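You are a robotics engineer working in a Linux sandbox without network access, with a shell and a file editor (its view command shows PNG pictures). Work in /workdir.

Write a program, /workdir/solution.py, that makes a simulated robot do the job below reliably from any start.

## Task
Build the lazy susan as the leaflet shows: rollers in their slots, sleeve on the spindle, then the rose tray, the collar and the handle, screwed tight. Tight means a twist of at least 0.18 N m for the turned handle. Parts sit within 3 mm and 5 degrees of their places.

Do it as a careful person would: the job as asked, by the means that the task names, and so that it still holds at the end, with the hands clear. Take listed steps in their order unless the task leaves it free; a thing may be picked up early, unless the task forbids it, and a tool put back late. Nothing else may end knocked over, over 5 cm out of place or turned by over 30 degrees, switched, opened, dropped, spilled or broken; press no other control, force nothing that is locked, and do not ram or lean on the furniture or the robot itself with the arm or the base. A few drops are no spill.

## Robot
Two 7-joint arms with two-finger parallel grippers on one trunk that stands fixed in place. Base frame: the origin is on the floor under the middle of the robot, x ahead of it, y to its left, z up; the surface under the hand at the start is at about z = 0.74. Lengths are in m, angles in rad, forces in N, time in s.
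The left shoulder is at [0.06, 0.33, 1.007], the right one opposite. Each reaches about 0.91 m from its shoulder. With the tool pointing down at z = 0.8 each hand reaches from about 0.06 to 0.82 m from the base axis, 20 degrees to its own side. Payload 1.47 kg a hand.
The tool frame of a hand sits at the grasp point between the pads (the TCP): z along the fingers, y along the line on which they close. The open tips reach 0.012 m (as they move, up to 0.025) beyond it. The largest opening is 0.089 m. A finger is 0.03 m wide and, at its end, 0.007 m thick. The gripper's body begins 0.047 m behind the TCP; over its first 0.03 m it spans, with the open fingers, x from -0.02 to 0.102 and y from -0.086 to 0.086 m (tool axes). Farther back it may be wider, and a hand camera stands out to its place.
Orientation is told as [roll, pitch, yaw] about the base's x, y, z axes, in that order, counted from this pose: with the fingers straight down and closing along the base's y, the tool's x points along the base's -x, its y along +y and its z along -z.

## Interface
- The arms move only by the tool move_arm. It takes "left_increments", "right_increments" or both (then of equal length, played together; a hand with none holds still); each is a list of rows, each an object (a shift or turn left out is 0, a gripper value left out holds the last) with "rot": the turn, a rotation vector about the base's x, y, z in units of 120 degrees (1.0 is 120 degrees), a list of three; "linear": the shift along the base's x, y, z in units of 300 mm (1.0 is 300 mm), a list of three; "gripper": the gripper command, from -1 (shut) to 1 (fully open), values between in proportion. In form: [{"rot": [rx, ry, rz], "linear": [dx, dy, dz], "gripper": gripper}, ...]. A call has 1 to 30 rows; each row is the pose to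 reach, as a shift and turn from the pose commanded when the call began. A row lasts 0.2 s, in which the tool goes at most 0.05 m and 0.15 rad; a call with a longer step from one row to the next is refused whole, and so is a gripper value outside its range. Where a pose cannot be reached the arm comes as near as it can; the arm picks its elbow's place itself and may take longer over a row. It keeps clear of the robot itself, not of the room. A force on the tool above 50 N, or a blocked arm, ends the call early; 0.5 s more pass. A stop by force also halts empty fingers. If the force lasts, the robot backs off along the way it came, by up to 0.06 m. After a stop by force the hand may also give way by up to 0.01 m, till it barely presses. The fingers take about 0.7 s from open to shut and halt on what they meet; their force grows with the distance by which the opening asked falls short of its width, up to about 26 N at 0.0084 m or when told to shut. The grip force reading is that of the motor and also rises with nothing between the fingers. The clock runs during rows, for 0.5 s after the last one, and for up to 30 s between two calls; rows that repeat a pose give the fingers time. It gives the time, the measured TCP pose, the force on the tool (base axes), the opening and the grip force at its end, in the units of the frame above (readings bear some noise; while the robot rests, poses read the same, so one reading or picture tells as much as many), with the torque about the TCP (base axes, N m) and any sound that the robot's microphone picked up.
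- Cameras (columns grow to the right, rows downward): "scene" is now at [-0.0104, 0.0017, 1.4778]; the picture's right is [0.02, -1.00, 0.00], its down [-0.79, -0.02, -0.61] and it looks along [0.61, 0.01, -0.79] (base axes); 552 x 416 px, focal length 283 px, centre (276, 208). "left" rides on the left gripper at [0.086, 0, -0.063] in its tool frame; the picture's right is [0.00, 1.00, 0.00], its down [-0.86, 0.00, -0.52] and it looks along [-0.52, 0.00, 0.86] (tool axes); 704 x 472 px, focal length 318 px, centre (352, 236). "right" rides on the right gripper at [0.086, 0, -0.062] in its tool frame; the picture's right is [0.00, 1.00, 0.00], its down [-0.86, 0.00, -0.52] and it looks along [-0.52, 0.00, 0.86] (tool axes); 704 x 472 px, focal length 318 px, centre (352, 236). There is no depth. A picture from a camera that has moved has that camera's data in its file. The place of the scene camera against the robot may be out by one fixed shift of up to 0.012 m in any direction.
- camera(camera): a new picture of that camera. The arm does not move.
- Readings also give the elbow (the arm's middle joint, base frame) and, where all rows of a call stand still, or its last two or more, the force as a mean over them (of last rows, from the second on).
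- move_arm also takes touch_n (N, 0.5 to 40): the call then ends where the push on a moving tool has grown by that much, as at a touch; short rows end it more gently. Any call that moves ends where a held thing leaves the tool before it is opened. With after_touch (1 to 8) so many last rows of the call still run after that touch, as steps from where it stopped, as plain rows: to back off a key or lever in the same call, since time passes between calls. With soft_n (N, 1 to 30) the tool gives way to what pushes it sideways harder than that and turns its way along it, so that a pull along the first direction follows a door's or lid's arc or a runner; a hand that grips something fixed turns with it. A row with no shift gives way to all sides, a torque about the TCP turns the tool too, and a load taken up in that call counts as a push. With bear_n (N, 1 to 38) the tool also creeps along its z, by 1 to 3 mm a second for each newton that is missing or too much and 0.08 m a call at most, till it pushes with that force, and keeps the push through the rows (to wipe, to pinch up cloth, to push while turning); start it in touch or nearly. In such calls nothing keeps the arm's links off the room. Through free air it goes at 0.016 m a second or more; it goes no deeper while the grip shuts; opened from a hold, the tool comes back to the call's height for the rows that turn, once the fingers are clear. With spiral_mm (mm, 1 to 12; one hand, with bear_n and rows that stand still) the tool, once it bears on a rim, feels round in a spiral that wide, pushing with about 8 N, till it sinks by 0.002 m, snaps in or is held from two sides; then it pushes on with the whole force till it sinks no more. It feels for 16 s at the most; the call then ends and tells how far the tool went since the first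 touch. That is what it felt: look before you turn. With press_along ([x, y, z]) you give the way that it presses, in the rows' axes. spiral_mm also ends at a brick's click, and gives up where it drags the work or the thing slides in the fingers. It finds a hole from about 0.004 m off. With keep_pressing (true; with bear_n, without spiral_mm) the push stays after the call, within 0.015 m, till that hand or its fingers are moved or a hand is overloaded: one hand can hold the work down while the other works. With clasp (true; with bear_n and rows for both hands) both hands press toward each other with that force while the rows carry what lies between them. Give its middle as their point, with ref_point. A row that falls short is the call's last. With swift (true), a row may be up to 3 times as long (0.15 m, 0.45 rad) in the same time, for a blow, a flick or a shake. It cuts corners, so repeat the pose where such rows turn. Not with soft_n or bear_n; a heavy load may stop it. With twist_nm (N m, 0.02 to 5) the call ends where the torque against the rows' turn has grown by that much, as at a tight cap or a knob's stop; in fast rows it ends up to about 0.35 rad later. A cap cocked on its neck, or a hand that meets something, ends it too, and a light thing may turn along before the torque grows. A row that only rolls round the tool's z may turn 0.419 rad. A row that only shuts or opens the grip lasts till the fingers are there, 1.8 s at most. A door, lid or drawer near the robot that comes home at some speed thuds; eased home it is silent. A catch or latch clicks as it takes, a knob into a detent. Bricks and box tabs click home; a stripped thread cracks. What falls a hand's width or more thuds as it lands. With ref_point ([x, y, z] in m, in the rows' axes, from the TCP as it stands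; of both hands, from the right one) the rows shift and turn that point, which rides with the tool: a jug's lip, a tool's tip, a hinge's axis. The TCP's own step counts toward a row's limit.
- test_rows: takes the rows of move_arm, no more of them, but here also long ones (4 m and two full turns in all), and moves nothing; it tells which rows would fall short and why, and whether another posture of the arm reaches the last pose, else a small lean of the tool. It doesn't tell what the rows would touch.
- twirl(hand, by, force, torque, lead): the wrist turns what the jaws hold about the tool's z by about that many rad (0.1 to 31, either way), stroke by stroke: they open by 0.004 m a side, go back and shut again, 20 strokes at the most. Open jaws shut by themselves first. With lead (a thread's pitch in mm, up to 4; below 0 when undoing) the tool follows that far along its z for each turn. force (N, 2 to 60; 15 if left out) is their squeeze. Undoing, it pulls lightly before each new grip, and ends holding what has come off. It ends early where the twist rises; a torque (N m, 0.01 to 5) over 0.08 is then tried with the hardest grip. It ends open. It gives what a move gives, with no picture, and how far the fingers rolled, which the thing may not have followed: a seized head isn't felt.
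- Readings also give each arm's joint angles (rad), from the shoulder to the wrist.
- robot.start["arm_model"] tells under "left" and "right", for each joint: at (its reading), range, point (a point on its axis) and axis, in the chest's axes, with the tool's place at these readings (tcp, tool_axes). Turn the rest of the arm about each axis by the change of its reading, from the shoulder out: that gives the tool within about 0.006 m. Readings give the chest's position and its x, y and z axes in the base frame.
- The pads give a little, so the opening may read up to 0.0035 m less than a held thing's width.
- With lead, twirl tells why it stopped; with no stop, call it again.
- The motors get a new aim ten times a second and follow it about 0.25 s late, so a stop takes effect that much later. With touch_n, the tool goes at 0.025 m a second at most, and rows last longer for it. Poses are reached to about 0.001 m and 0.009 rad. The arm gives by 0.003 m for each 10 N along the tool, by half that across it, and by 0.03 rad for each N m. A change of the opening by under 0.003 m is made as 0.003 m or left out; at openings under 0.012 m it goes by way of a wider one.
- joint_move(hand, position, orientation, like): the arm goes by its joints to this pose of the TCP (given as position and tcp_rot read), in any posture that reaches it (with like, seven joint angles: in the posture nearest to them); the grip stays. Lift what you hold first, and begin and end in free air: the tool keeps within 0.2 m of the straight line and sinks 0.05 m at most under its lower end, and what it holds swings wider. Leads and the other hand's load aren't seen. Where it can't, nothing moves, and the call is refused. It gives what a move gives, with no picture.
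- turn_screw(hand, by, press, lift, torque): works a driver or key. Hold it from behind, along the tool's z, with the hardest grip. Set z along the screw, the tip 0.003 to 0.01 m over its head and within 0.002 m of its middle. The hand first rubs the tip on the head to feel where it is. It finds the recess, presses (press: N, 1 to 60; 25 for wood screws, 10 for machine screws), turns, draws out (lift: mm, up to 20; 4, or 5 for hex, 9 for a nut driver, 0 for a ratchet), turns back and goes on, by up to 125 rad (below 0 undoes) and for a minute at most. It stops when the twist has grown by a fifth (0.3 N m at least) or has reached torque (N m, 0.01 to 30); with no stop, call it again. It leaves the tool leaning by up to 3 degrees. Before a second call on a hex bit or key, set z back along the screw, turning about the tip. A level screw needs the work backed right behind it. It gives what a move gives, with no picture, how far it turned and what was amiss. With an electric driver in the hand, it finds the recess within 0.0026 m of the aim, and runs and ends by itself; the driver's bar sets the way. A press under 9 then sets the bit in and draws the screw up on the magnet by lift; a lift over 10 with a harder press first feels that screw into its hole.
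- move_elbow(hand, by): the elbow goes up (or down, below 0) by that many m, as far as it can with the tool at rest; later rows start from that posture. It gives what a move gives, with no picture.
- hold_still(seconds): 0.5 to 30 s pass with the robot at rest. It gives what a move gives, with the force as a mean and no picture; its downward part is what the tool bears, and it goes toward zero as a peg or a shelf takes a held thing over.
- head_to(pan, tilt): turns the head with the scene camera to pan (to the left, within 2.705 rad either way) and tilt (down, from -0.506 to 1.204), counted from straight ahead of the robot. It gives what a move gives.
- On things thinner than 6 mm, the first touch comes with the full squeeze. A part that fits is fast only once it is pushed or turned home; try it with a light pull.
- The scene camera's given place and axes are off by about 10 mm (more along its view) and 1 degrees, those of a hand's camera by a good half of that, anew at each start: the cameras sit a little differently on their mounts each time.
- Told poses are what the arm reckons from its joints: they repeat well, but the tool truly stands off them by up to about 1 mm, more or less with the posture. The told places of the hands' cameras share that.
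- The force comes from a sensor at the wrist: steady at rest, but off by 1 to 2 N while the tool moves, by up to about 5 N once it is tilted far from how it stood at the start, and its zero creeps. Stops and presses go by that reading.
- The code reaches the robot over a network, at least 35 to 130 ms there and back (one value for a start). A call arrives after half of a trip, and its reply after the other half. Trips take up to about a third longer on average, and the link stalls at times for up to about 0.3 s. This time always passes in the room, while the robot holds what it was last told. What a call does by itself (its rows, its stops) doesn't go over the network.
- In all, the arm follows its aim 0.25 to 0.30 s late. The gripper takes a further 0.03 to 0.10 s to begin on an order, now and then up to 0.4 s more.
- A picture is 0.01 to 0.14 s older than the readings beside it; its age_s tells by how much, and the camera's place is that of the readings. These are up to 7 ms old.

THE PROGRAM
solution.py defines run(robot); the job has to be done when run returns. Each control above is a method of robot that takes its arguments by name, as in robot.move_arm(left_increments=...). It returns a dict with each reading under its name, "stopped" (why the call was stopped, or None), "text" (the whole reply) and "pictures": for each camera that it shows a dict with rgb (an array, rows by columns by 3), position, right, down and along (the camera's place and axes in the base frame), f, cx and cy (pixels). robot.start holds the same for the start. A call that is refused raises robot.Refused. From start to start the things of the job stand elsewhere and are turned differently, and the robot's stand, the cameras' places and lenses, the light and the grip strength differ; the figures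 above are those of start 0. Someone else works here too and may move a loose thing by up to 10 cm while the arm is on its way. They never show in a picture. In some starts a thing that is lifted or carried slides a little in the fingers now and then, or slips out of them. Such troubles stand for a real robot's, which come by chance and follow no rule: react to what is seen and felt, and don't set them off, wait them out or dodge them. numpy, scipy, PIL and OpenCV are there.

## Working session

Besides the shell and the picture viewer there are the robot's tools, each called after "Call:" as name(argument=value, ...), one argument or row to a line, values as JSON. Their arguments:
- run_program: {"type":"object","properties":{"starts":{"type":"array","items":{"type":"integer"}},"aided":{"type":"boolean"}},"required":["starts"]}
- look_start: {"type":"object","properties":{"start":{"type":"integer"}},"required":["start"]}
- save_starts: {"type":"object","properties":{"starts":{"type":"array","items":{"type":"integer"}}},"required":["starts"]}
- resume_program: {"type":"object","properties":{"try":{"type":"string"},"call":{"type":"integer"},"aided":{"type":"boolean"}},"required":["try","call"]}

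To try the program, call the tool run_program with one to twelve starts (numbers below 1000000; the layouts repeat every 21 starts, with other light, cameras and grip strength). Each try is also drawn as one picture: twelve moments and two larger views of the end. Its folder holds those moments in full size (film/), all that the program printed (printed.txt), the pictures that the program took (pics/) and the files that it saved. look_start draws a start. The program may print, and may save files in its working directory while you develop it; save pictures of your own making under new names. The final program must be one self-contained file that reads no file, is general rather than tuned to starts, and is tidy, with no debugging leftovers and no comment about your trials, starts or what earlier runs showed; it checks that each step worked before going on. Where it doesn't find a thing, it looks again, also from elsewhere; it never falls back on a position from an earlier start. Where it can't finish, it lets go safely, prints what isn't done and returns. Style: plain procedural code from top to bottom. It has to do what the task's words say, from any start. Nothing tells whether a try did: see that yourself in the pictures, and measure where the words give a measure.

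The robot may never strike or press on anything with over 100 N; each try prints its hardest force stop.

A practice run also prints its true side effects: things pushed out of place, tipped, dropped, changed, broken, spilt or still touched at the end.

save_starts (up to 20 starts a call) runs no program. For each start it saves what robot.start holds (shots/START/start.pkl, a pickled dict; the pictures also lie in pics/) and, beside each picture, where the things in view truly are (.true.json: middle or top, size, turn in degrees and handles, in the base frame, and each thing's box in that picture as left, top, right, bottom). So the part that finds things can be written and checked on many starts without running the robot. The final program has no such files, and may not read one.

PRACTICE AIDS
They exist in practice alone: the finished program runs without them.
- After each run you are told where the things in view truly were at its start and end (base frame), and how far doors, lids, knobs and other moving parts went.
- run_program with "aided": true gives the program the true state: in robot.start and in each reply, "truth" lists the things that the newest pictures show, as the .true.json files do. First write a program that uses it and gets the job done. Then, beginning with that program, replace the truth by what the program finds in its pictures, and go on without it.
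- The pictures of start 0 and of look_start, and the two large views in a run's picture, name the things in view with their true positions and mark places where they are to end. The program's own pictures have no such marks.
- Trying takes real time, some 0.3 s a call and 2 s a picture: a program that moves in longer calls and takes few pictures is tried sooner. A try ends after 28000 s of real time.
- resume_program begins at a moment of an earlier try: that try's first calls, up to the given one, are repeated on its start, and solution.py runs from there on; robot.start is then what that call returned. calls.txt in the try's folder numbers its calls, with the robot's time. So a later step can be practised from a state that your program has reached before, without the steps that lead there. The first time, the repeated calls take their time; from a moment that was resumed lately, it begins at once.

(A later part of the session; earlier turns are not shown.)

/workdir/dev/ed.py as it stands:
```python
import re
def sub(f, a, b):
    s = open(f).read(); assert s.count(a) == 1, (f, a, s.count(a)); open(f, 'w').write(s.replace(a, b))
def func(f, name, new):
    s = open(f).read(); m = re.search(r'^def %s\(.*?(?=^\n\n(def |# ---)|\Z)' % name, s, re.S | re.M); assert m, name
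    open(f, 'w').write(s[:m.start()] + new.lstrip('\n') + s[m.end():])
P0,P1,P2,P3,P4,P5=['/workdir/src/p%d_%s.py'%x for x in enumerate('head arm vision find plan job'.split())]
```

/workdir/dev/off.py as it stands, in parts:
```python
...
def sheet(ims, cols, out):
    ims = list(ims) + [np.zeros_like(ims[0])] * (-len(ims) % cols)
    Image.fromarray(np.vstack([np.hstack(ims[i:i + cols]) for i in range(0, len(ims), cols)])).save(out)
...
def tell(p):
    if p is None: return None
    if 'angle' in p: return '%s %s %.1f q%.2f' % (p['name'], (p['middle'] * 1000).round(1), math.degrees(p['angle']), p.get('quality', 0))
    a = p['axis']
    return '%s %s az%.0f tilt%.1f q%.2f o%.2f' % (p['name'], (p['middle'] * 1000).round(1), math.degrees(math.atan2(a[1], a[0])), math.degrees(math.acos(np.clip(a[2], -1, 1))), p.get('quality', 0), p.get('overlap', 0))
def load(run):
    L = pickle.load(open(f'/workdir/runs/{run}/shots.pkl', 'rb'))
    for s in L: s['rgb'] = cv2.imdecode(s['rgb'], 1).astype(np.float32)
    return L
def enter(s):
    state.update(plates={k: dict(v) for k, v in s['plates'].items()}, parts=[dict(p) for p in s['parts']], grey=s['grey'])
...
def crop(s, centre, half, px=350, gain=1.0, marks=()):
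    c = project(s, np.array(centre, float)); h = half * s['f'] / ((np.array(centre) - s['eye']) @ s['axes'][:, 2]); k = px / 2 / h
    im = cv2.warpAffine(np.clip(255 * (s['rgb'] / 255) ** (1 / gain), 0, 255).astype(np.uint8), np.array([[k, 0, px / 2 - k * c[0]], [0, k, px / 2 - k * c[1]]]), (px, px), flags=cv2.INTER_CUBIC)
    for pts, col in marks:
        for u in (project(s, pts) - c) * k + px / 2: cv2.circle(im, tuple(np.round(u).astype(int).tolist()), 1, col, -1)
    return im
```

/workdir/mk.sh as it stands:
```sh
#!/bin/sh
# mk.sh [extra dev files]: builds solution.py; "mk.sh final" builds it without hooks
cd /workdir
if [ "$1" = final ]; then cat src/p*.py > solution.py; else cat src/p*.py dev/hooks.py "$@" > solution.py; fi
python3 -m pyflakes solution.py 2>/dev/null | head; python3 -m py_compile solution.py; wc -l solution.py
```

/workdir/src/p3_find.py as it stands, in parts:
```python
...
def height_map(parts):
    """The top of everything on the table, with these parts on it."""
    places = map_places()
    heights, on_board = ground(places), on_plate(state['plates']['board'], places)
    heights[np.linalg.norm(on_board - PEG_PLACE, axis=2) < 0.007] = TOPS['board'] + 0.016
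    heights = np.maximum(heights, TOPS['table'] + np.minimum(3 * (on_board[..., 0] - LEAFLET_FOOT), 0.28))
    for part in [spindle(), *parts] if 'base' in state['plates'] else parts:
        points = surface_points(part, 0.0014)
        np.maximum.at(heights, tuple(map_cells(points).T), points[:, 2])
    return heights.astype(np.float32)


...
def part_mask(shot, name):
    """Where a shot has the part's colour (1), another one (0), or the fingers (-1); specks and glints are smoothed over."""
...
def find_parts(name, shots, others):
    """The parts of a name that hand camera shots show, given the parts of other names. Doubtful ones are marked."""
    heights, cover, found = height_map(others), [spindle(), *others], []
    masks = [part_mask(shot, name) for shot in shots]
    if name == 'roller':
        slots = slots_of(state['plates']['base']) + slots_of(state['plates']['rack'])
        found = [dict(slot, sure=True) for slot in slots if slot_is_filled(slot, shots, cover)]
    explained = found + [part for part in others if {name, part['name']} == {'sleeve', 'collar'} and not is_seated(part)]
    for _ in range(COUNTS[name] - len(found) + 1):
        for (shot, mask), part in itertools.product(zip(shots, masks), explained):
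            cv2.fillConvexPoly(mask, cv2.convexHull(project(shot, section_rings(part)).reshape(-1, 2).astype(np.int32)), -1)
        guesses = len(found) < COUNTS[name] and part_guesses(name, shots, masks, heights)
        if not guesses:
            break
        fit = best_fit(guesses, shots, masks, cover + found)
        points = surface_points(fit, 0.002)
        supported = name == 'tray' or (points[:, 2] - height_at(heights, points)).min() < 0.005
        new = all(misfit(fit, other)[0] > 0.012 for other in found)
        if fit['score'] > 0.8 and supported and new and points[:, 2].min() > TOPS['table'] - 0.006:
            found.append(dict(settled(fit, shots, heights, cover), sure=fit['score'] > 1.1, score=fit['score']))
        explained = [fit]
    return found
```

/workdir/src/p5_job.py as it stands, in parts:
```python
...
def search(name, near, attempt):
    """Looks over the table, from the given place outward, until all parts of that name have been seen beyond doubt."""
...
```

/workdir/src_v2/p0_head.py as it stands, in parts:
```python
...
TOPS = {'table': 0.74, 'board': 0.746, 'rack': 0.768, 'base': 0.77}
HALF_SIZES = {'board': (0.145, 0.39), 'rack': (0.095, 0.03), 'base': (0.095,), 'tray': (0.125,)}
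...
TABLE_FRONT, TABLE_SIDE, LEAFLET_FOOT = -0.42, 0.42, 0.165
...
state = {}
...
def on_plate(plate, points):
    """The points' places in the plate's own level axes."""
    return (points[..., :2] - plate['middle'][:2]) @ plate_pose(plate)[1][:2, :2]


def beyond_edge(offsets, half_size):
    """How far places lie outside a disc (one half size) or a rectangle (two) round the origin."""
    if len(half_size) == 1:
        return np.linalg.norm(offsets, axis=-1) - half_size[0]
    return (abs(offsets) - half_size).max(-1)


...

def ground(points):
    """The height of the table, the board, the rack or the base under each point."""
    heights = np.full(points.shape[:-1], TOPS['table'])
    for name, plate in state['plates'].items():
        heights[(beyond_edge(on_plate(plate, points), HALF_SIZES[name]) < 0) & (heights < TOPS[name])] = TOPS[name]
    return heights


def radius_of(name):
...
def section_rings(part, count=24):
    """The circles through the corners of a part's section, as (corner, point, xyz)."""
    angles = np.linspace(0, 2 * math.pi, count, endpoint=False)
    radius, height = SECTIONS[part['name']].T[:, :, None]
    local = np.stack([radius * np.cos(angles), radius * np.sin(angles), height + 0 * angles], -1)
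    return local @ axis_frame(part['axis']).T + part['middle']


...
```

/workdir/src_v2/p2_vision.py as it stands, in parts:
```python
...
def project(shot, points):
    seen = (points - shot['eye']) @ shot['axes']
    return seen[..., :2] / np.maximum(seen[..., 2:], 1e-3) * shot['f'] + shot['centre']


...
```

```bash
cd /workdir && cat > /tmp/a.py <<'E'
exec(open('/workdir/dev/off.py').read())
L=load('015_start8'); ims=[]
for k in (48,49):
    s=L[k]; enter(s); c=[0.539,-0.313,0.755]
    ims.append(crop(s,c,0.07,400,1.3))
    m=part_mask(s,'handle'); s2=dict(s,rgb=np.dstack([127+127*m]*3)); ims.append(crop(s2,c,0.07,400))
    print(s['eye'],project(s,np.array(c)))
sheet(ims,4,'v/a.png')
E
python3 /tmp/a.py; grep -n "handle" runs/015_start8/log.txt | cut -c1-220 | head
```

```text
[ 0.5523 -0.1614  0.961 ] [331.0434 266.2915]
[ 0.6947 -0.3185  0.9605] [342.2433 269.0368]
45:  found handle pic 12 ['handle [ 544.9 -310.9  757. ] az114 tilt69.9 q0.84 o0.47']  TRUE [539, -313, 755] y-62 t66
315:  found handle pic 49 ['handle [ 540.9 -312.9  757.6] az99 tilt75.8 q0.66 o0.61']  TRUE [539, -313, 755] y-62 t66
316:PLAN call 285 handle [ 540.9 -312.9  757.6] az99 tilt75.8 q0.66 o0.61 -> ('right', 'handle [-3.5  0.  22.1] az180 tilt150.0 q0.00 o0.00', 'cost0.61', 'tilt46')
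322:  refit handle [ 540.9 -312.9  757.6] az99 tilt75.8 q0.66 o0.61 -> handle [ 540.7 -312.3  757.6] az99 tilt75.8 q0.47 o0.61  TRUE [539, -313, 755] y-62 t66
332:  refit handle [431.1   5.7 871. ] az162 tilt0.2 q0.00 o0.00 -> handle [430.9   5.8 870.6] az165 tilt0.2 q0.27 o0.00  TRUE [428, 6, 870] y-32 t11
333:  hold pic 51 handle [-3.5  0.  22.1] az180 tilt150.0 q0.00 o0.00 -> handle [-5.   1.4 23.7] az-162 tilt158.0 q0.91 o0.00 world handle [428.6   5.9 870.5] az-3 tilt11.1 q0.91 o0.00  TRUE [428, 6, 870] y-32 t11
339:  refit handle [430.3   5.4 871.4] az105 tilt0.1 q0.91 o0.00 -> handle [430.2   5.4 871.2] az-3 tilt0.2 q0.86 o0.00  TRUE [430, 5, 870] y-20 t1
340:  hold pic 52 handle [-5.   1.4 23.7] az-162 tilt158.0 q0.91 o0.00 -> handle [-5.   1.4 23.8] az-162 tilt158.0 q0.98 o0.00 world handle [430.2   5.4 871.2] az105 tilt0.1 q0.98 o0.00  TRUE [430, 5, 870] y-20 t1
352:  found handle pic 54 ['handle [430.2   5.4 771. ] az155 tilt0.0 q0.91 o0.00']  TRUE [431, 5, 771] y-19 t0
353:PLAN call 319 handle [430.2   5.4 771. ] az155 tilt0.0 q0.91 o0.00 -> ('left', 'handle [ 0.   0.  23.9] az0 tilt180.0 q0.00 o0.00', 'cost0.00', 'tilt0')
```

View /workdir/v/a.png

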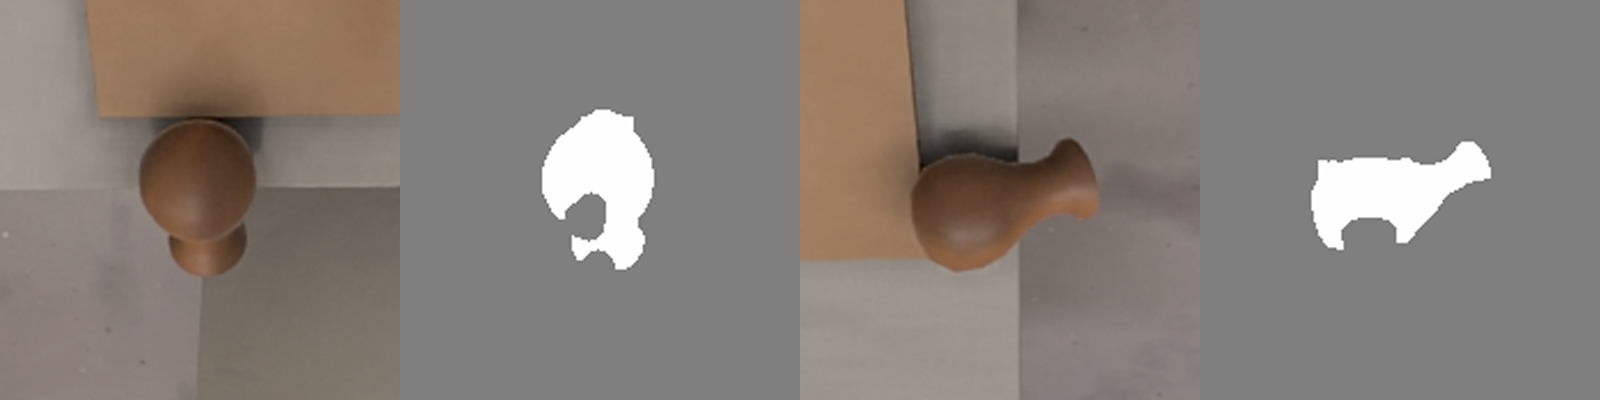

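```bash
cd /workdir && python3 - <<'E'
exec(open('/workdir/dev/ed.py').read())
func(P0,'ground','''
def ground(points):
    """The height of the board, the rack, the base or the table under each point; beyond the table's free side, the floor."""
    heights = np.where(on_plate(state['plates']['board'], points)[..., 1] > -TABLE_SIDE, TOPS['table'], 0.0)
    for name, plate in state['plates'].items():
        heights[(beyond_edge(on_plate(plate, points), HALF_SIZES[name]) < 0) & (heights < TOPS[name])] = TOPS[name]
    return heights
''')
sub(P3,"TOPS['table'] + np.minimum(3 * (on_board[..., 0] - LEAFLET_FOOT), 0.28))","TOPS['table'] + np.clip(3 * (on_board[..., 0] - LEAFLET_FOOT), 0, 0.28))")
sub(P3,"""        if fit['score'] > 0.8 and supported and new and points[:, 2].min() > TOPS['table'] - 0.006:
""","""        sunk = (points[:, 2] < np.minimum(ground(points), TOPS['table']) - 0.006).mean() > 0.02
        if fit['score'] > 0.8 and supported and new and not sunk:
""")
E
export OMP_NUM_THREADS=1; python3 dev/t9.py handle runs/015_start8 runs/015_start4 runs/015_start1 -v; cat /tmp/t9_all.txt | tail -8; ./mk.sh
```

```text
015_start8 12 handle [1. 0. 1.] t67/66 s1.54 v1 SURE
015_start8 49 handle [0. 0. 0.] t67/66 s1.58 v2 SURE
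015_start8 54 handle [-1.  0.  0.] t0/0 s1.69 v2 SURE
015_start8 58 handle [ 0.  0. -1.] t0/0 s1.53 v2 SURE
015_start4 12 handle [ 0. -1.  1.] t91/91 s1.42 v2 SURE
015_start4 46 handle
015_start4 48 handle [-0.  0. -0.] t91/91 s1.61 v2 SURE
015_start4 53 handle [-0. -0.  0.] t0/0 s1.74 v2 SURE
015_start4 56 handle [0. 0. 0.] t0/0 s1.59 v2 SURE
015_start4 61 handle [-0.  0.  0.] t0/0 s1.54 v2 SURE
015_start1 12 handle [ 0.  0. -0.] t91/91 s1.47 v2 SURE
015_start1 46 handle [-1.  1. -0.] t91/91 s1.78 v2 SURE
015_start1 50 handle [-1. -0. -0.] t0/0 s1.83 v2 SURE
015_start1 54 handle [-0. -0. -0.] t0/0 s1.62 v2 SURE
014_start18 12 handle [ 1. -1. -3.] t85/84 s1.58 v2 SURE
== roller
015_start1 22 roller [-349.  150.  -11.] t9/90 s0.89 v2
015_start2 16 roller [-321.   23.  -13.] t23/90 s1.05 v2
015_start2 24 roller [106. -17.  -0.] t90/90 s0.00 v2 SURE [-1.  1. -0.] t90/90 s0.00 v2 SURE
015_start3 24 roller [ 57. 155.  -6.] t24/90 s0.89 v2
015_start3 26 roller [-105.   19.    0.] t90/90 s0.00 v1 SURE [ 0. -1.  0.] t90/90 s0.00 v1 SURE [-1. -1.  0.] t90/90 s0.00 v0 SURE
015_start3 28 roller [-350.  107.  -15.] t26/90 s0.87 v2
1528 solution.py
```

Call:
run_program(
  starts=[4,9,3,10,14,15,16,17,19,20,8,1],
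  aided=true,
)

```text
start 4: the program ran to its end; ended at 715 s after 319 calls; force stops 0; side effects: none; picture: runs/016_start4/film.png
truly, at the start (base frame, m): round green base middle [0.573, 0.11, 0.794], turned -89.0 degrees; black roller middle [0.528, -0.091, 0.765], turned -179.0 degrees; black roller middle [0.593, -0.09, 0.765], turned -179.0 degrees; black roller middle [0.658, -0.089, 0.765], turned -179.0 degrees; brass sleeve middle [0.726, -0.062, 0.772], turned 80.0 degrees; rose tray middle [0.556, 0.358, 0.765], turned 6.0 degrees; brass collar middle [0.591, -0.185, 0.75], turned -104.0 degrees; turned handle middle [0.528, -0.289, 0.76], turned -125.0 degrees; lazy susan project board middle [0.608, 0.11, 0.754], turned -89.0 degrees
truly, at the end (base frame, m): rose tray middle [0.577, 0.114, 0.801], turned -1.0 degrees; brass collar middle [0.577, 0.114, 0.826], turned -127.0 degrees; turned handle middle [0.577, 0.114, 0.861], turned 119.0 degrees

start 9: the program ran to its end; ended at 693 s after 303 calls; force stops 0; side effects: none; picture: runs/016_start9/film.png
truly, at the start (base frame, m): round green base middle [0.574, 0.149, 0.794], turned -90.0 degrees; black roller middle [0.524, -0.051, 0.765], turned 180.0 degrees; black roller middle [0.589, -0.051, 0.765], turned 180.0 degrees; black roller middle [0.654, -0.051, 0.765], turned 180.0 degrees; brass sleeve middle [0.659, 0.024, 0.772], turned -84.0 degrees; rose tray middle [0.598, 0.429, 0.765], turned -119.0 degrees; brass collar middle [0.568, -0.131, 0.75], turned -80.0 degrees; turned handle middle [0.542, -0.208, 0.764], turned 162.0 degrees; lazy susan project board middle [0.609, 0.149, 0.754], turned -90.0 degrees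; yellow t-shirt middle [0.889, 0.307, 0.775], its own corners (two of the hem, then the upper outer ends) [[0.913, 0.247, 0.741], [0.866, 0.297, 0.741], [0.899, 0.412, 0.741], [0.928, 0.331, 0.741]], the middle of its top edge [0.91, 0.322, 0.817], 17% lying open
truly, at the end (base frame, m): rose tray middle [0.574, 0.15, 0.801], turned -136.0 degrees; brass collar middle [0.574, 0.149, 0.826], turned -17.0 degrees; turned handle middle [0.574, 0.149, 0.861], turned -117.0 degrees

start 3: the program ran to its end; ended at 703 s after 322 calls; force stops 0; side effects: none; picture: runs/016_start3/film.png
truly, at the start (base frame, m): round green base middle [0.655, 0.214, 0.794], turned -11.0 degrees; black roller middle [0.565, 0.005, 0.765], turned -180.0 degrees; black roller middle [0.63, 0.005, 0.765], turned -180.0 degrees; black roller middle [0.695, 0.005, 0.765], turned -180.0 degrees; brass sleeve middle [0.706, 0.05, 0.772], turned 15.0 degrees; rose tray middle [0.611, 0.475, 0.765], turned -3.0 degrees; brass collar middle [0.581, -0.063, 0.75], turned -72.0 degrees; turned handle middle [0.645, -0.1, 0.764], turned 137.0 degrees; lazy susan project board middle [0.65, 0.205, 0.754], turned -90.0 degrees
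truly, at the end (base frame, m): rose tray middle [0.645, 0.157, 0.801], turned -11.0 degrees; brass collar middle [0.646, 0.157, 0.826], turned -73.0 degrees; turned handle middle [0.646, 0.158, 0.861], turned -167.0 degrees

start 10: the program ran to its end; ended at 664 s after 297 calls; force stops 0; side effects: none; picture: runs/016_start10/film.png
truly, at the start (base frame, m): round green base middle [0.565, 0.255, 0.794], turned -90.0 degrees; black roller middle [0.515, 0.055, 0.765], turned 180.0 degrees; black roller middle [0.58, 0.055, 0.765], turned 180.0 degrees; black roller middle [0.645, 0.055, 0.765], turned 180.0 degrees; brass sleeve middle [0.655, 0.01, 0.772], turned 5.0 degrees; rose tray middle [0.53, 0.523, 0.765], turned 75.0 degrees; brass collar middle [0.594, -0.139, 0.749], turned -48.0 degrees; turned handle middle [0.593, -0.05, 0.764], turned -111.0 degrees; lazy susan project board middle [0.6, 0.255, 0.754], turned -90.0 degrees
truly, at the end (base frame, m): rose tray middle [0.567, 0.255, 0.801], turned 27.0 degrees; brass collar middle [0.567, 0.256, 0.826], turned 90.0 degrees; turned handle middle [0.566, 0.255, 0.861], turned -38.0 degrees

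start 14: the program ran to its end; ended at 732 s after 343 calls; force stops 0; side effects: none; picture: runs/016_start14/film.png
truly, at the start (base frame, m): round green base middle [0.574, 0.111, 0.794], turned 10.0 degrees; black roller middle [0.516, -0.038, 0.765], turned -179.0 degrees; black roller middle [0.581, -0.036, 0.765], turned -179.0 degrees; black roller middle [0.646, -0.035, 0.765], turned -179.0 degrees; brass sleeve middle [0.725, 0.053, 0.772], turned -60.0 degrees; rose tray middle [0.509, 0.462, 0.765], turned 3.0 degrees; brass collar middle [0.538, -0.09, 0.75], turned -44.0 degrees; turned handle middle [0.538, -0.237, 0.762], turned -164.0 degrees; lazy susan project board middle [0.596, 0.164, 0.754], turned -89.0 degrees
truly, at the end (base frame, m): round green base middle [0.575, 0.111, 0.794], turned 5.0 degrees; rose tray middle [0.574, 0.111, 0.801], turned -12.0 degrees; brass collar middle [0.574, 0.11, 0.826], turned -39.0 degrees; turned handle middle [0.575, 0.111, 0.861], turned -56.0 degrees

start 15: the program ran to its end; ended at 705 s after 308 calls; force stops 0; side effects: none; picture: runs/016_start15/film.png
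truly, at the start (base frame, m): round green base middle [0.566, 0.215, 0.794], turned -90.0 degrees; black roller middle [0.517, 0.015, 0.765], turned -180.0 degrees; black roller middle [0.582, 0.015, 0.765], turned -180.0 degrees; black roller middle [0.647, 0.015, 0.765], turned -180.0 degrees; brass sleeve middle [0.719, 0.112, 0.772], turned 49.0 degrees; rose tray middle [0.581, 0.479, 0.765], turned 173.0 degrees; brass collar middle [0.527, -0.08, 0.75], turned 90.0 degrees; turned handle middle [0.58, -0.156, 0.764], turned -171.0 degrees; lazy susan project board middle [0.601, 0.215, 0.754], turned -90.0 degrees
truly, at the end (base frame, m): rose tray middle [0.566, 0.214, 0.801], turned 141.0 degrees; brass collar middle [0.566, 0.213, 0.826], turned 91.0 degrees; turned handle middle [0.566, 0.213, 0.861], turned -53.0 degrees

start 16: the program ran to its end; ended at 708 s after 333 calls; force stops 0; side effects: none; picture: runs/016_start16/film.png
truly, at the start (base frame, m): round green base middle [0.567, 0.049, 0.794], turned 93.0 degrees; black roller middle [0.517, -0.093, 0.765], turned -180.0 degrees; black roller middle [0.582, -0.092, 0.765], turned -180.0 degrees; black roller middle [0.647, -0.092, 0.765], turned -180.0 degrees; brass sleeve middle [0.679, -0.28, 0.772], turned -158.0 degrees; rose tray middle [0.577, 0.396, 0.765], turned -92.0 degrees; brass collar middle [0.569, -0.162, 0.75], turned -80.0 degrees; turned handle middle [0.555, -0.263, 0.764], turned 14.0 degrees; lazy susan project board middle [0.601, 0.108, 0.754], turned -90.0 degrees
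truly, at the end (base frame, m): rose tray middle [0.567, 0.047, 0.801], turned -165.0 degrees; brass collar middle [0.567, 0.048, 0.826], turned -80.0 degrees; turned handle middle [0.566, 0.048, 0.861], turned -168.0 degrees

start 17: the program ran to its end; ended at 681 s after 306 calls; force stops 0; side effects: none; picture: runs/016_start17/film.png
truly, at the start (base frame, m): round green base middle [0.613, 0.16, 0.794], turned -72.0 degrees; black roller middle [0.566, 0.01, 0.765], turned -179.0 degrees; black roller middle [0.631, 0.011, 0.765], turned -179.0 degrees; black roller middle [0.696, 0.011, 0.765], turned -179.0 degrees; brass sleeve middle [0.698, -0.155, 0.772], turned -4.0 degrees; rose tray middle [0.568, 0.508, 0.765], turned 132.0 degrees; brass collar middle [0.578, -0.146, 0.75], turned -154.0 degrees; turned handle middle [0.636, -0.082, 0.764], turned 107.0 degrees; lazy susan project board middle [0.649, 0.211, 0.754], turned -89.0 degrees
truly, at the end (base frame, m): rose tray middle [0.613, 0.16, 0.801], turned 124.0 degrees; brass collar middle [0.613, 0.161, 0.826], turned -172.0 degrees; turned handle middle [0.612, 0.16, 0.861], turned 126.0 degrees

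start 19: the program ran to its end; ended at 720 s after 311 calls; force stops 0; side effects: none; picture: runs/016_start19/film.png
truly, at the start (base frame, m): round green base middle [0.629, 0.091, 0.794], turned 144.0 degrees; black roller middle [0.566, -0.081, 0.765], turned -180.0 degrees; black roller middle [0.631, -0.081, 0.765], turned -180.0 degrees; black roller middle [0.696, -0.081, 0.765], turned -180.0 degrees; brass sleeve middle [0.722, -0.236, 0.772], turned -135.0 degrees; rose tray middle [0.648, 0.377, 0.765], turned 90.0 degrees; brass collar middle [0.625, -0.138, 0.75], turned -6.0 degrees; turned handle middle [0.626, -0.231, 0.777], turned 90.0 degrees; lazy susan project board middle [0.65, 0.119, 0.754], turned -90.0 degrees
truly, at the end (base frame, m): rose tray middle [0.63, 0.091, 0.801], turned 66.0 degrees; brass collar middle [0.63, 0.091, 0.826], turned -36.0 degrees; turned handle middle [0.629, 0.091, 0.861], turned 162.0 degrees

start 20: the program ran to its end; ended at 689 s after 310 calls; force stops 0; side effects: none; picture: runs/016_start20/film.png
truly, at the start (base frame, m): round green base middle [0.565, 0.155, 0.794], turned -90.0 degrees; black roller middle [0.515, -0.045, 0.765], turned -180.0 degrees; black roller middle [0.58, -0.045, 0.765], turned -180.0 degrees; black roller middle [0.645, -0.045, 0.765], turned -180.0 degrees; brass sleeve middle [0.695, 0.145, 0.772], turned -54.0 degrees; rose tray middle [0.507, 0.451, 0.765], turned 119.0 degrees; brass collar middle [0.6, -0.143, 0.75], turned 161.0 degrees; turned handle middle [0.449, 0.008, 0.76], turned -164.0 degrees; lazy susan project board middle [0.6, 0.155, 0.754], turned -90.0 degrees
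truly, at the end (base frame, m): rose tray middle [0.563, 0.156, 0.801], turned 117.0 degrees; brass collar middle [0.563, 0.156, 0.826], turned 176.0 degrees; turned handle middle [0.562, 0.156, 0.861], turned -35.0 degrees

start 8: the program ran to its end; ended at 720 s after 312 calls; force stops 0; side effects: none; picture: runs/016_start8/film.png
truly, at the start (base frame, m): round green base middle [0.615, 0.105, 0.794], turned -90.0 degrees; black roller middle [0.565, -0.095, 0.765], turned -180.0 degrees; black roller middle [0.63, -0.095, 0.765], turned -180.0 degrees; black roller middle [0.695, -0.095, 0.765], turned -180.0 degrees; brass sleeve middle [0.777, -0.147, 0.772], turned -14.0 degrees; rose tray middle [0.564, 0.401, 0.765], turned -168.0 degrees; brass collar middle [0.572, -0.04, 0.75], turned -41.0 degrees; turned handle middle [0.539, -0.313, 0.755], turned -62.0 degrees; lazy susan project board middle [0.65, 0.105, 0.754], turned -90.0 degrees
truly, at the end (base frame, m): rose tray middle [0.613, 0.107, 0.801], turned 139.0 degrees; brass collar middle [0.614, 0.107, 0.826], turned 22.0 degrees; turned handle middle [0.614, 0.107, 0.861], turned -162.0 degrees

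start 1: the program ran to its end; ended at 765 s after 367 calls; force stops 0; side effects: none; picture: runs/016_start1/film.png
truly, at the start (base frame, m): round green base middle [0.573, 0.099, 0.794], turned -90.0 degrees; black roller middle [0.523, -0.101, 0.765], turned 180.0 degrees; black roller middle [0.588, -0.101, 0.765], turned 180.0 degrees; black roller middle [0.653, -0.101, 0.765], turned 180.0 degrees; brass sleeve middle [0.742, 0.009, 0.772], turned -11.0 degrees; rose tray middle [0.589, 0.385, 0.765], turned -133.0 degrees; brass collar middle [0.545, -0.05, 0.75], turned -2.0 degrees; turned handle middle [0.547, -0.296, 0.76], turned -37.0 degrees; lazy susan project board middle [0.608, 0.099, 0.754], turned -90.0 degrees
truly, at the end (base frame, m): rose tray middle [0.572, 0.099, 0.801], turned 165.0 degrees; brass collar middle [0.572, 0.099, 0.826], turned 19.0 degrees; turned handle middle [0.572, 0.098, 0.861], turned 131.0 degrees
```

```bash
cd /workdir; tail -12 /tmp/t9_all.txt; for r in runs/016_*; do echo "== $r $(cat $r/printed.txt | head -3)"; grep -h "STOP\|FAILED\|SEARCH\|REFUSED\|TIGHT\|PUT DOWN\|Traceback" $r/log.txt | grep -v "twist\|touch\|sank\|felt" | cut -c1-220; done; python3 - <<'E'
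import re,glob
for r in sorted(glob.glob('/workdir/runs/016_*')):
    out={}
    for l in open(r+'/log.txt'):
        m=re.match(r'    \. (\d+) (\w+) (l|r) .* J \[(.*?)\] E(\S+)',l)
        if m and int(m[1])>4:
            j=[float(x) for x in m[4].split()]
            o=out.setdefault(m[3],[0,0,0,0]); 
            if abs(j[2])>o[0]: o[0]=abs(j[2]); o[3]=m[1]
            o[1]=max(o[1],abs(j[3])); o[2]=max(o[2],abs(float(m[5])))
    print(r[-11:],out, re.search(r'board board \[(.*?)\]',open(r+'/log.txt').read())[1])
E
head -6 runs/016_start4/log.txt runs/016_start9/log.txt runs/016_start10/log.txt | cut -c1-200
```

```text
015_start2 24 roller [106. -17.  -0.] t90/90 s0.00 v2 SURE [-1.  1. -0.] t90/90 s0.00 v2 SURE
015_start3 24 roller [ 57. 155.  -6.] t24/90 s0.89 v2
015_start3 26 roller [-105.   19.    0.] t90/90 s0.00 v1 SURE [ 0. -1.  0.] t90/90 s0.00 v1 SURE [-1. -1.  0.] t90/90 s0.00 v0 SURE
015_start3 28 roller [-350.  107.  -15.] t26/90 s0.87 v2
015_start7 18 roller [-317.  -37.  -14.] t28/90 s0.88 v2
015_start8 18 roller [-318.  -61.  -14.] t27/90 s0.93 v2
015_start9 18 roller [-320. -108.  -11.] t25/90 s1.12 v2 SURE
015_start9 24 roller [-320.  -55.   -9.] t29/90 s1.08 v2
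015_start11 24 roller [-325. -166.   -9.] t92/90 s0.90 v2
014_start0 19 roller [-357.  390.  -12.] t73/90 s0.92 v2
014_start0 28 roller [250.  21.  -7.] t10/90 s0.90 v0
014_start13 18 roller [-459.  191.  -14.] t21/90 s0.84 v2
== runs/016_start1 
SEARCH collar [ 0.5666 -0.221   0.746 ]
  TIGHT [-0.06, -0.03, 0.3]
== runs/016_start10 
  TIGHT [-0.05, 0.11, 0.3]
== runs/016_start14 
    . 221 move_ l t359 [546.4 -60.5 849.7] F [-0.5, -0.1, 0.0] T [0.02, -0.08, 0.01] w 0.0 J [ 0.6  0.6  0.  -0.7] E0.20  STOP stopped in row 4 (left hand): the held thing left the tool; the commanded pose is now the mea
  PUT DOWN HERE call 221
  TIGHT [0.03, 0.01, 0.32]
== runs/016_start15 
  TIGHT [0.01, 0.04, 0.3]
== runs/016_start16 
  LAST LOOK FAILED
  PICK FAILED
  TIGHT [0.03, -0.03, 0.3]
== runs/016_start17 
  TIGHT [-0.06, 0.11, 0.34]
== runs/016_start19 
  TIGHT [0.04, 0.04, 0.3]
== runs/016_start20 
  TIGHT [-0.02, 0.09, 0.28]
== runs/016_start3 
  PUT DOWN HERE call 146
  TIGHT [0.09, 0.02, 0.29]
== runs/016_start4 
    . 2 joint l t3 [ 410.1  268.6 1027.1] F [0.0, 0.0, -0.1] T [0.01, 0.0, 0.0] w 0.0888 J [ 0.9 -0.5 -0.6 -1.9] E0.43  STOP stopped (left hand): the arm was blocked; the commanded pose is now the measured one 
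    . 7 joint l t12 [ 405.3  269.8 1028.7] F [0.0, -0.1, 0.3] T [0.02, -0.01, 0.0] w 0.0888 J [ 0.8 -0.5 -0.6 -1.9] E0.42  STOP stopped (left hand): the arm was blocked (forearm on something outside); the commanded pose 
  TIGHT [-0.02, 0.07, 0.36]
== runs/016_start8 
  TIGHT [-0.05, 0.07, 0.31]
== runs/016_start9 
  TIGHT [-0.02, 0.07, 0.3]
/016_start1 {'r': [0.3, 2.5, 0.37, '312'], 'l': [0.3, 2.5, 0.35, '242']} 598.  90. 746.
016_start10 {'r': [0.4, 1.8, 0.28, '205'], 'l': [0.3, 2.7, 0.39, '266']} 606. 272. 746.
016_start14 {'r': [0.7, 2.4, 0.32, '279'], 'l': [0.3, 2.4, 0.37, '192']} 602. 108. 746.
016_start15 {'r': [1.0, 2.2, 0.32, '255'], 'l': [0.4, 2.8, 0.38, '281']} 596. 244. 746.
016_start16 {'r': [0.2, 2.4, 0.33, '61'], 'l': [0.6, 2.5, 0.35, '308']} 622.  54. 746.
016_start17 {'r': [0.3, 2.3, 0.32, '250'], 'l': [0.4, 2.4, 0.39, '284']} 646. 166. 746.
016_start19 {'r': [0.3, 2.5, 0.32, '247'], 'l': [0.6, 2.8, 0.35, '286']} 666. 102. 746.
016_start20 {'r': [0.1, 2.4, 0.3, '7'], 'l': [1.5, 3.1, 0.46, '287']} 622. 136. 746.
/016_start3 {'r': [0.4, 2.3, 0.3, '269'], 'l': [0.4, 2.4, 0.38, '294']} 626. 200. 746.
/016_start4 {'l': [0.6, 2.4, 0.42, '7'], 'r': [0.2, 2.5, 0.36, '62']} 610. 108. 746.
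/016_start8 {'r': [0.2, 2.5, 0.33, '88'], 'l': [0.6, 2.8, 0.35, '287']} 614. 124. 746.
/016_start9 {'r': [0.1, 2.4, 0.32, '7'], 'l': [0.6, 2.4, 0.36, '280']} 620. 152. 746.
==> runs/016_start4/log.txt <==
    . 1 move_ l t1 [ 478.6  228.  1001.3] F [0.0, 0.2, -0.1] T [-0.01, 0.0, -0.01] w 0.0888 J [ 1.2 -0.2 -0.9 -2.7] E0.38 {'by': 0.3}  
    . 2 joint l t3 [ 410.1  268.6 1027.1] F [0.0, 0.0, -0.1] T [0.01, 0.0, 0.0] w 0.0888 J [ 0.9 -0.5 -0.6 -1.9] E0.43  STOP stopped (left hand): the arm was blocked; the commanded pose is now the mea
    . 3 move_ r t5 [ 412.3 -209.2 1078.6] F [0.1, 0.0, 0.2] T [0.0, 0.01, 0.0] w 0.0888 J [ 0.6 -0.4 -0.2 -2.7] E-0.37 {'by': 0.3}  
    . 4 joint r t8 [ 240.1 -380.8 1049.5] F [0.3, 0.0, 0.0] T [0.0, 0.03, 0.0] w 0.0888 J [-0.3 -1.  -0.  -0.3] E-0.27   
    . pic 0 scene call 6
board board [610. 108. 746.] 0.0 q0.00  TRUE [608, 110, 754] y-89 t0

==> runs/016_start9/log.txt <==
    . 1 move_ l t1 [ 543.9  310.6 1018.9] F [-0.2, 0.5, 0.0] T [-0.07, -0.02, -0.01] w 0.0888 J [ 1.9 -0.1 -1.8 -3. ] E0.35 {'by': 0.3}  
    . 2 joint l t6 [ 239.5  330.2 1049.8] F [0.3, -0.1, 0.3] T [0.02, 0.05, 0.0] w 0.0888 J [ 0.  -1.1 -0.  -0. ] E0.33   
    . 3 move_ r t7 [ 427.9 -177.6 1078.8] F [-0.1, -0.1, -0.4] T [0.01, -0.01, 0.0] w 0.0888 J [ 1.  -0.3 -0.5 -2.6] E-0.38 {'by': 0.3}  
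    . 4 joint r t10 [ 239.9 -379.9 1050.2] F [0.0, 0.0, 0.0] T [-0.01, -0.01, 0.01] w 0.0888 J [-0.3 -1.  -0.  -0.3] E-0.27   
    . pic 0 scene call 6
board board [620. 152. 746.] 0.0 q0.00  TRUE 

==> runs/016_start10/log.txt <==
    . 1 move_ l t2 [ 395.4  240.  1058. ] F [0.1, 0.0, -0.1] T [-0.01, 0.01, 0.0] w 0.0888 J [ 0.7 -0.5 -0.3 -2.7] E0.40 {'by': 0.3}  
    . 2 joint l t5 [ 239.6  329.8 1049.9] F [0.3, -0.1, 0.1] T [0.01, 0.05, -0.01] w 0.0888 J [ 0.  -1.1 -0.   0. ] E0.33   
    . 3 move_ r t6 [ 382.3  -85.6 1093.9] F [0.1, 0.1, 0.0] T [-0.01, 0.01, 0.0] w 0.0888 J [ 0.8 -0.2 -0.1 -2.5] E-0.35 {'by': 0.3}  
    . 4 joint r t10 [ 239.5 -379.8 1049.5] F [-0.1, 0.1, -0.2] T [-0.01, -0.01, 0.0] w 0.0888 J [-0.3 -1.  -0.  -0.3] E-0.27   
    . pic 0 scene call 6
board board [606. 272. 746.] 0.0 q0.00  TRUE 
```

```bash
cd /workdir && grep -n -B8 -A8 "\. 287 " runs/016_start20/log.txt | cut -c1-210; echo; grep -B5 -A5 "\. 255 " runs/016_start15/log.txt | cut -c1-210; echo;  grep -B12 -A6 "PUT DOWN" runs/016_start3/log.txt | cut -c1-230
```

```text
324-  refit handle [565.7 154.4 892.6] az-157 tilt0.2 q0.00 o0.00 -> handle [565.6 154.5 893.2] az-173 tilt0.3 q0.96 o0.00  TRUE [565, 155, 892] y-23 t1
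325-  hold pic 50 handle [ 0.   0.  23.9] az0 tilt180.0 q0.00 o0.00 -> handle [-0.1 -0.  23.3] az98 tilt180.0 q1.08 o0.00 world handle [565.6 154.5 893.2] az-157 tilt0.2 q1.08 o0.00  TRUE [565, 155, 892] y-23 t
326-  base base [565.4 154.4 770.2] 0.1 q0.94  TRUE [565, 155, 794] y-90 t0
327-  work_in handle [565.4 154.4 860.7] az0 tilt0.0 q0.00 o0.00 drop None tcp [565.5 154.3 883.9] tilt0
328-    . 284 move_ l t461 [565.7 154.4 899.5] F [0.2, 0.4, -0.1] T [-0.06, 0.05, -0.01] w 0.0396 J [ 0.5  0.3 -0.2 -0.4] E0.28 {'touch_n': 4}  
329-    . 285 move_ l t462 [565.4 154.1 892.9] F [0.4, -0.1, 0.6] T [-0.07, 0.09, -0.02] w 0.0396 J [ 0.5  0.3 -0.2 -0.4] E0.27 {'touch_n': 4} STOP stopped in row 5 (left hand): the force on the tool changed by
330-  in
331-    . 286 twirl l t529 [564.9 154.5 891.1] F [0.2, 0.1, 0.0] T [-0.02, 0.04, -0.01] w 0.0576 J [ 0.2  0.3  0.1 -0.6] E0.29 {'by': 16.0, 'force': 15, 'torque': 0.07, 'lead': 1.25}  ['fingers rolled: 16.005',
332:    . 287 twirl l t593 [563.7 155.  889.2] F [0.3, 0.0, -0.3] T [-0.01, 0.05, -0.01] w 0.0576 J [-0.8  1.   1.5 -3.1] E0.46 {'by': 16.0, 'force': 15, 'torque': 0.07, 'lead': 1.25}  ['fingers rolled: 9.826',
333-    . 288 twirl l t654 [562.5 154.9 888. ] F [0.3, 0.1, -0.2] T [-0.01, 0.07, 0.0] w 0.0581 J [-0.4  0.4  0.8 -1.8] E0.35 {'by': 16.0, 'force': 15, 'torque': 0.07, 'lead': 1.25} STOP the twist at the wrist 
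334-    . 289 move_ l t657 [562.  155.3 887.8] F [0.4, 0.1, 0.0] T [-0.02, 0.08, -0.01] w 0.0581 J [-0.2  0.3  0.5 -0.2] E0.32   
335-    . 291 move_ l t660 [562.  155.1 887.9] F [0.4, -0.2, 0.3] T [-0.02, 0.1, 0.11] w 0.0391 J [-0.2  0.3  0.5 -0.2] E0.32   
336-    . 292 move_ l t660 [562.  155.1 887.9] F [0.4, -0.3, 0.1] T [-0.01, 0.09, 0.14] w 0.0391 J [-0.2  0.3  0.5 -0.2] E0.32   
337-    . 293 move_ l t661 [562.  155.1 887.9] F [0.4, -0.3, 0.0] T [-0.01, 0.09, 0.16] w 0.0391 J [-0.2  0.3  0.5 -0.2] E0.33   
338-    . 294 move_ l t662 [562.  155.1 887.9] F [0.3, -0.3, 0.2] T [-0.02, 0.08, 0.18] w 0.0391 J [-0.2  0.3  0.5 -0.3] E0.33   
339-    . 295 move_ l t662 [562.  155.1 887.9] F [0.3, -0.4, -0.1] T [0.0, 0.08, 0.19] w 0.0391 J [-0.2  0.3  0.6 -0.3] E0.33   
340-    . 296 move_ l t663 [562.  155.1 887.9] F [0.4, -0.2, -0.1] T [-0.02, 0.08, 0.23] w 0.0391 J [-0.2  0.3  0.6 -0.3] E0.33   

  refit handle [380.  115.8 801. ] az-105 tilt0.2 q0.79 o0.00 -> handle [380.3 115.2 801.3] az-81 tilt0.5 q0.75 o0.00  TRUE [382, 113, 799] y-51 t8
  hold pic 45 handle [-8.   0.  18.2] az0 tilt128.1 q0.79 o0.00 -> handle [-8.2 -0.  17.5] az0 tilt128.1 q0.87 o0.00 world handle [380.3 115.2 801.3] az-105 tilt0.2 q0.87 o0.00  TRUE [382, 113, 799] y-51 t8
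    . 252 move_ r t457 [384.4 107.2 800.4] F [-0.4, -0.5, 0.6] T [-0.03, -0.13, 0.0] w 0.0391 J [-0.1  0.7  0.9 -2.2] E-0.31 {'touch_n': 4}  
    . 253 move_ r t459 [383.7 107.7 792.1] F [-0.5, -0.3, 1.2] T [-0.02, -0.14, 0.0] w 0.0391 J [-0.1  0.7  0.9 -2.2] E-0.31 {'touch_n': 4} STOP stopped in row 7 (right hand): the force on the tool changed by a
    . 254 move_ r t460 [383.7 107.6 792.1] F [-0.6, -0.6, 1.0] T [-0.03, -0.15, -0.01] w 0.0523 J [-0.1  0.7  0.9 -2.2] E-0.31   
    . 255 move_ r t462 [383.7 107.  891.3] F [-0.6, -0.7, 0.6] T [0.02, -0.13, -0.02] w 0.0523 J [-0.2  0.4  1.  -2. ] E-0.32   
    . 256 move_ r t463 [ 384.1  106.7 1025.9] F [-0.1, -0.5, 0.5] T [0.01, -0.09, 0.03] w 0.0523 J [-0.3  0.1  1.  -1.8] E-0.31   
    . 257 joint r t466 [ 240.  -380.2 1050.3] F [-0.7, -0.6, 0.5] T [0.1, -0.1, 0.02] w 0.0523 J [-0.3 -1.  -0.  -0.3] E-0.27   
    . 258 joint l t468 [380.5  54.4 897.6] F [0.0, -0.1, 0.1] T [0.0, -0.01, -0.01] w 0.0888 J [ 0.6 -0.1  0.1 -0.9] E0.31   
    . pic 46 left call 260
    . 261 joint l t472 [441.4 116.  898.1] F [-0.2, -0.3, 0.0] T [0.03, -0.03, 0.0] w 0.0888 J [ 0.5 -0.   0.   0.5] E0.31   

PLAN call 136 sleeve [705.8  49.3 771.7] az-103 tilt0.0 q0.97 o1.78 -> ('left', 'sleeve [ 3.1  0.  25.6] az180 tilt165.0 q0.00 o0.00', 'cost0.16', 'tilt15')
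    . 137 joint l t227 [703.2  47.2 904.7] F [-0.3, -0.6, -0.2] T [0.11, -0.07, 0.01] w 0.0889 J [ 0.5  0.8  0.  -1.8] E0.21   
    . 138 move_ l t228 [703.1  47.1 897. ] F [-0.3, -0.5, -0.2] T [0.1, -0.07, 0.01] w 0.0889 J [ 0.5  0.8  0.  -1.8] E0.21   
    . 139 move_ l t229 [703.2  47.  897.1] F [-0.2, -0.6, -0.2] T [0.11, -0.04, 0.02] w 0.0315 J [ 0.5  0.8  0.  -1.8] E0.21   
    . 140 move_ l t232 [702.8  46.6 846.9] F [0.0, -0.4, 0.3] T [0.07, 0.01, 0.01] w 0.0315 J [ 0.5  0.9  0.  -1.8] E0.21 {'touch_n': 6}  
    . pic 27 left call 142
  refit sleeve [705.8  49.3 771.7] az-103 tilt0.0 q0.97 o1.78 -> sleeve [705.5  49.6 771.7] az-32 tilt0.0 q0.82 o1.78  TRUE [706, 50, 772] y15 t0
    . 143 move_ l t234 [702.7  47.4 821.6] F [-0.2, -0.4, 0.0] T [0.08, -0.03, 0.0] w 0.0315 J [ 0.5  0.9  0.  -1.8] E0.21 {'touch_n': 4}  
    . 144 move_ l t237 [702.7  47.5 797. ] F [-0.3, -0.8, -0.2] T [0.14, -0.07, 0.01] w 0.0315 J [ 0.5  0.9  0.  -1.8] E0.21 {'touch_n': 4}  
    . 145 move_ l t238 [702.6  47.6 796.8] F [-0.2, -0.4, 0.1] T [0.11, 0.0, 0.02] w 0.0175 J [ 0.5  0.9  0.  -1.8] E0.21   
    . 146 move_ l t239 [703.  47. 823.] F [-1.2, -0.6, 7.6] T [-0.11, -0.24, -0.05] w 0.0115 J [ 0.5  0.9  0.  -1.8] E0.21   
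  picked
  PUT DOWN HERE call 146
    . 147 move_ l t240 [702.9  46.6 823.4] F [0.0, -0.4, 0.9] T [0.1, -0.02, 0.02] w 0.0 J [ 0.5  0.9  0.  -1.8] E0.21 {'touch_n': 4} STOP stopped in row 3 (left hand): the force on the tool changed by as much as was asked; the co
    . 148 move_ l t242 [702.6  47.5 823.4] F [-0.1, -0.6, -0.1] T [0.1, -0.03, 0.01] w 0.0308 J [ 0.5  0.9  0.  -1.8] E0.21   
    . 149 move_ l t243 [702.4  46.9 873.5] F [0.2, -0.6, 0.0] T [0.1, 0.01, 0.02] w 0.0308 J [ 0.5  0.9  0.  -1.8] E0.21   
    . 150 move_ l t244 [702.3  46.5 938.1] F [-0.2, -0.7, -0.2] T [0.12, -0.03, 0.03] w 0.0308 J [ 0.5  0.8  0.  -1.8] E0.21   
    . 151 joint l t246 [643.8  31.5 931.5] F [0.1, -0.2, 0.1] T [0.04, 0.01, 0.0] w 0.0308 J [ 0.5  0.7  0.  -2.4] E0.23   
    . 152 move_ l t247 [643.7  31.5 896.2] F [0.0, -0.4, -0.4] T [0.06, -0.01, 0.0] w 0.0308 J [ 0.5  0.7  0.  -2.4] E0.23   
```

```bash
cd /workdir && cat > /tmp/a.py <<'E'
exec(open('/workdir/dev/off.py').read())
ims=[]
for run,k in (('015_start9',18),('015_start2',16)):
    L=load(run); enter(L[k]); state['parts']=[p for p in state['parts'] if p['name']!='roller']
    f=find_parts('roller',L[k-1:k+1],state['parts'])
    for p in f:
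        print(tell(p),p['sure'],p.get('score'),p.get('views'))
        if p.get('score'):
            for s in L[k-1:k+1]: ims.append(crop(s,p['middle'],0.09,400,1.5,[(section_rings(p).reshape(-1,3),(0,255,255))]))
sheet(ims,4,'v/a.png')
E
python3 /tmp/a.py
```

```text
roller [523.2 -51.1 764.6] az90 tilt90.0 q0.00 o0.00 True None None
roller [588.2 -51.4 764.6] az90 tilt90.0 q0.00 o0.00 True None None
roller [ 193.5 -127.7  757.2] az60 tilt73.3 q0.34 o0.70 False 0.8568064808069663 0.8143382352941176
roller [525.6 193.  766.6] az-159 tilt90.0 q0.00 o0.00 True None None
roller [586.1   9.4 764.7] az92 tilt90.0 q0.00 o0.00 True None None
roller [200.1 203.1 751.6] az180 tilt23.0 q0.93 o0.51 False 1.0609568051669909 0.5
```

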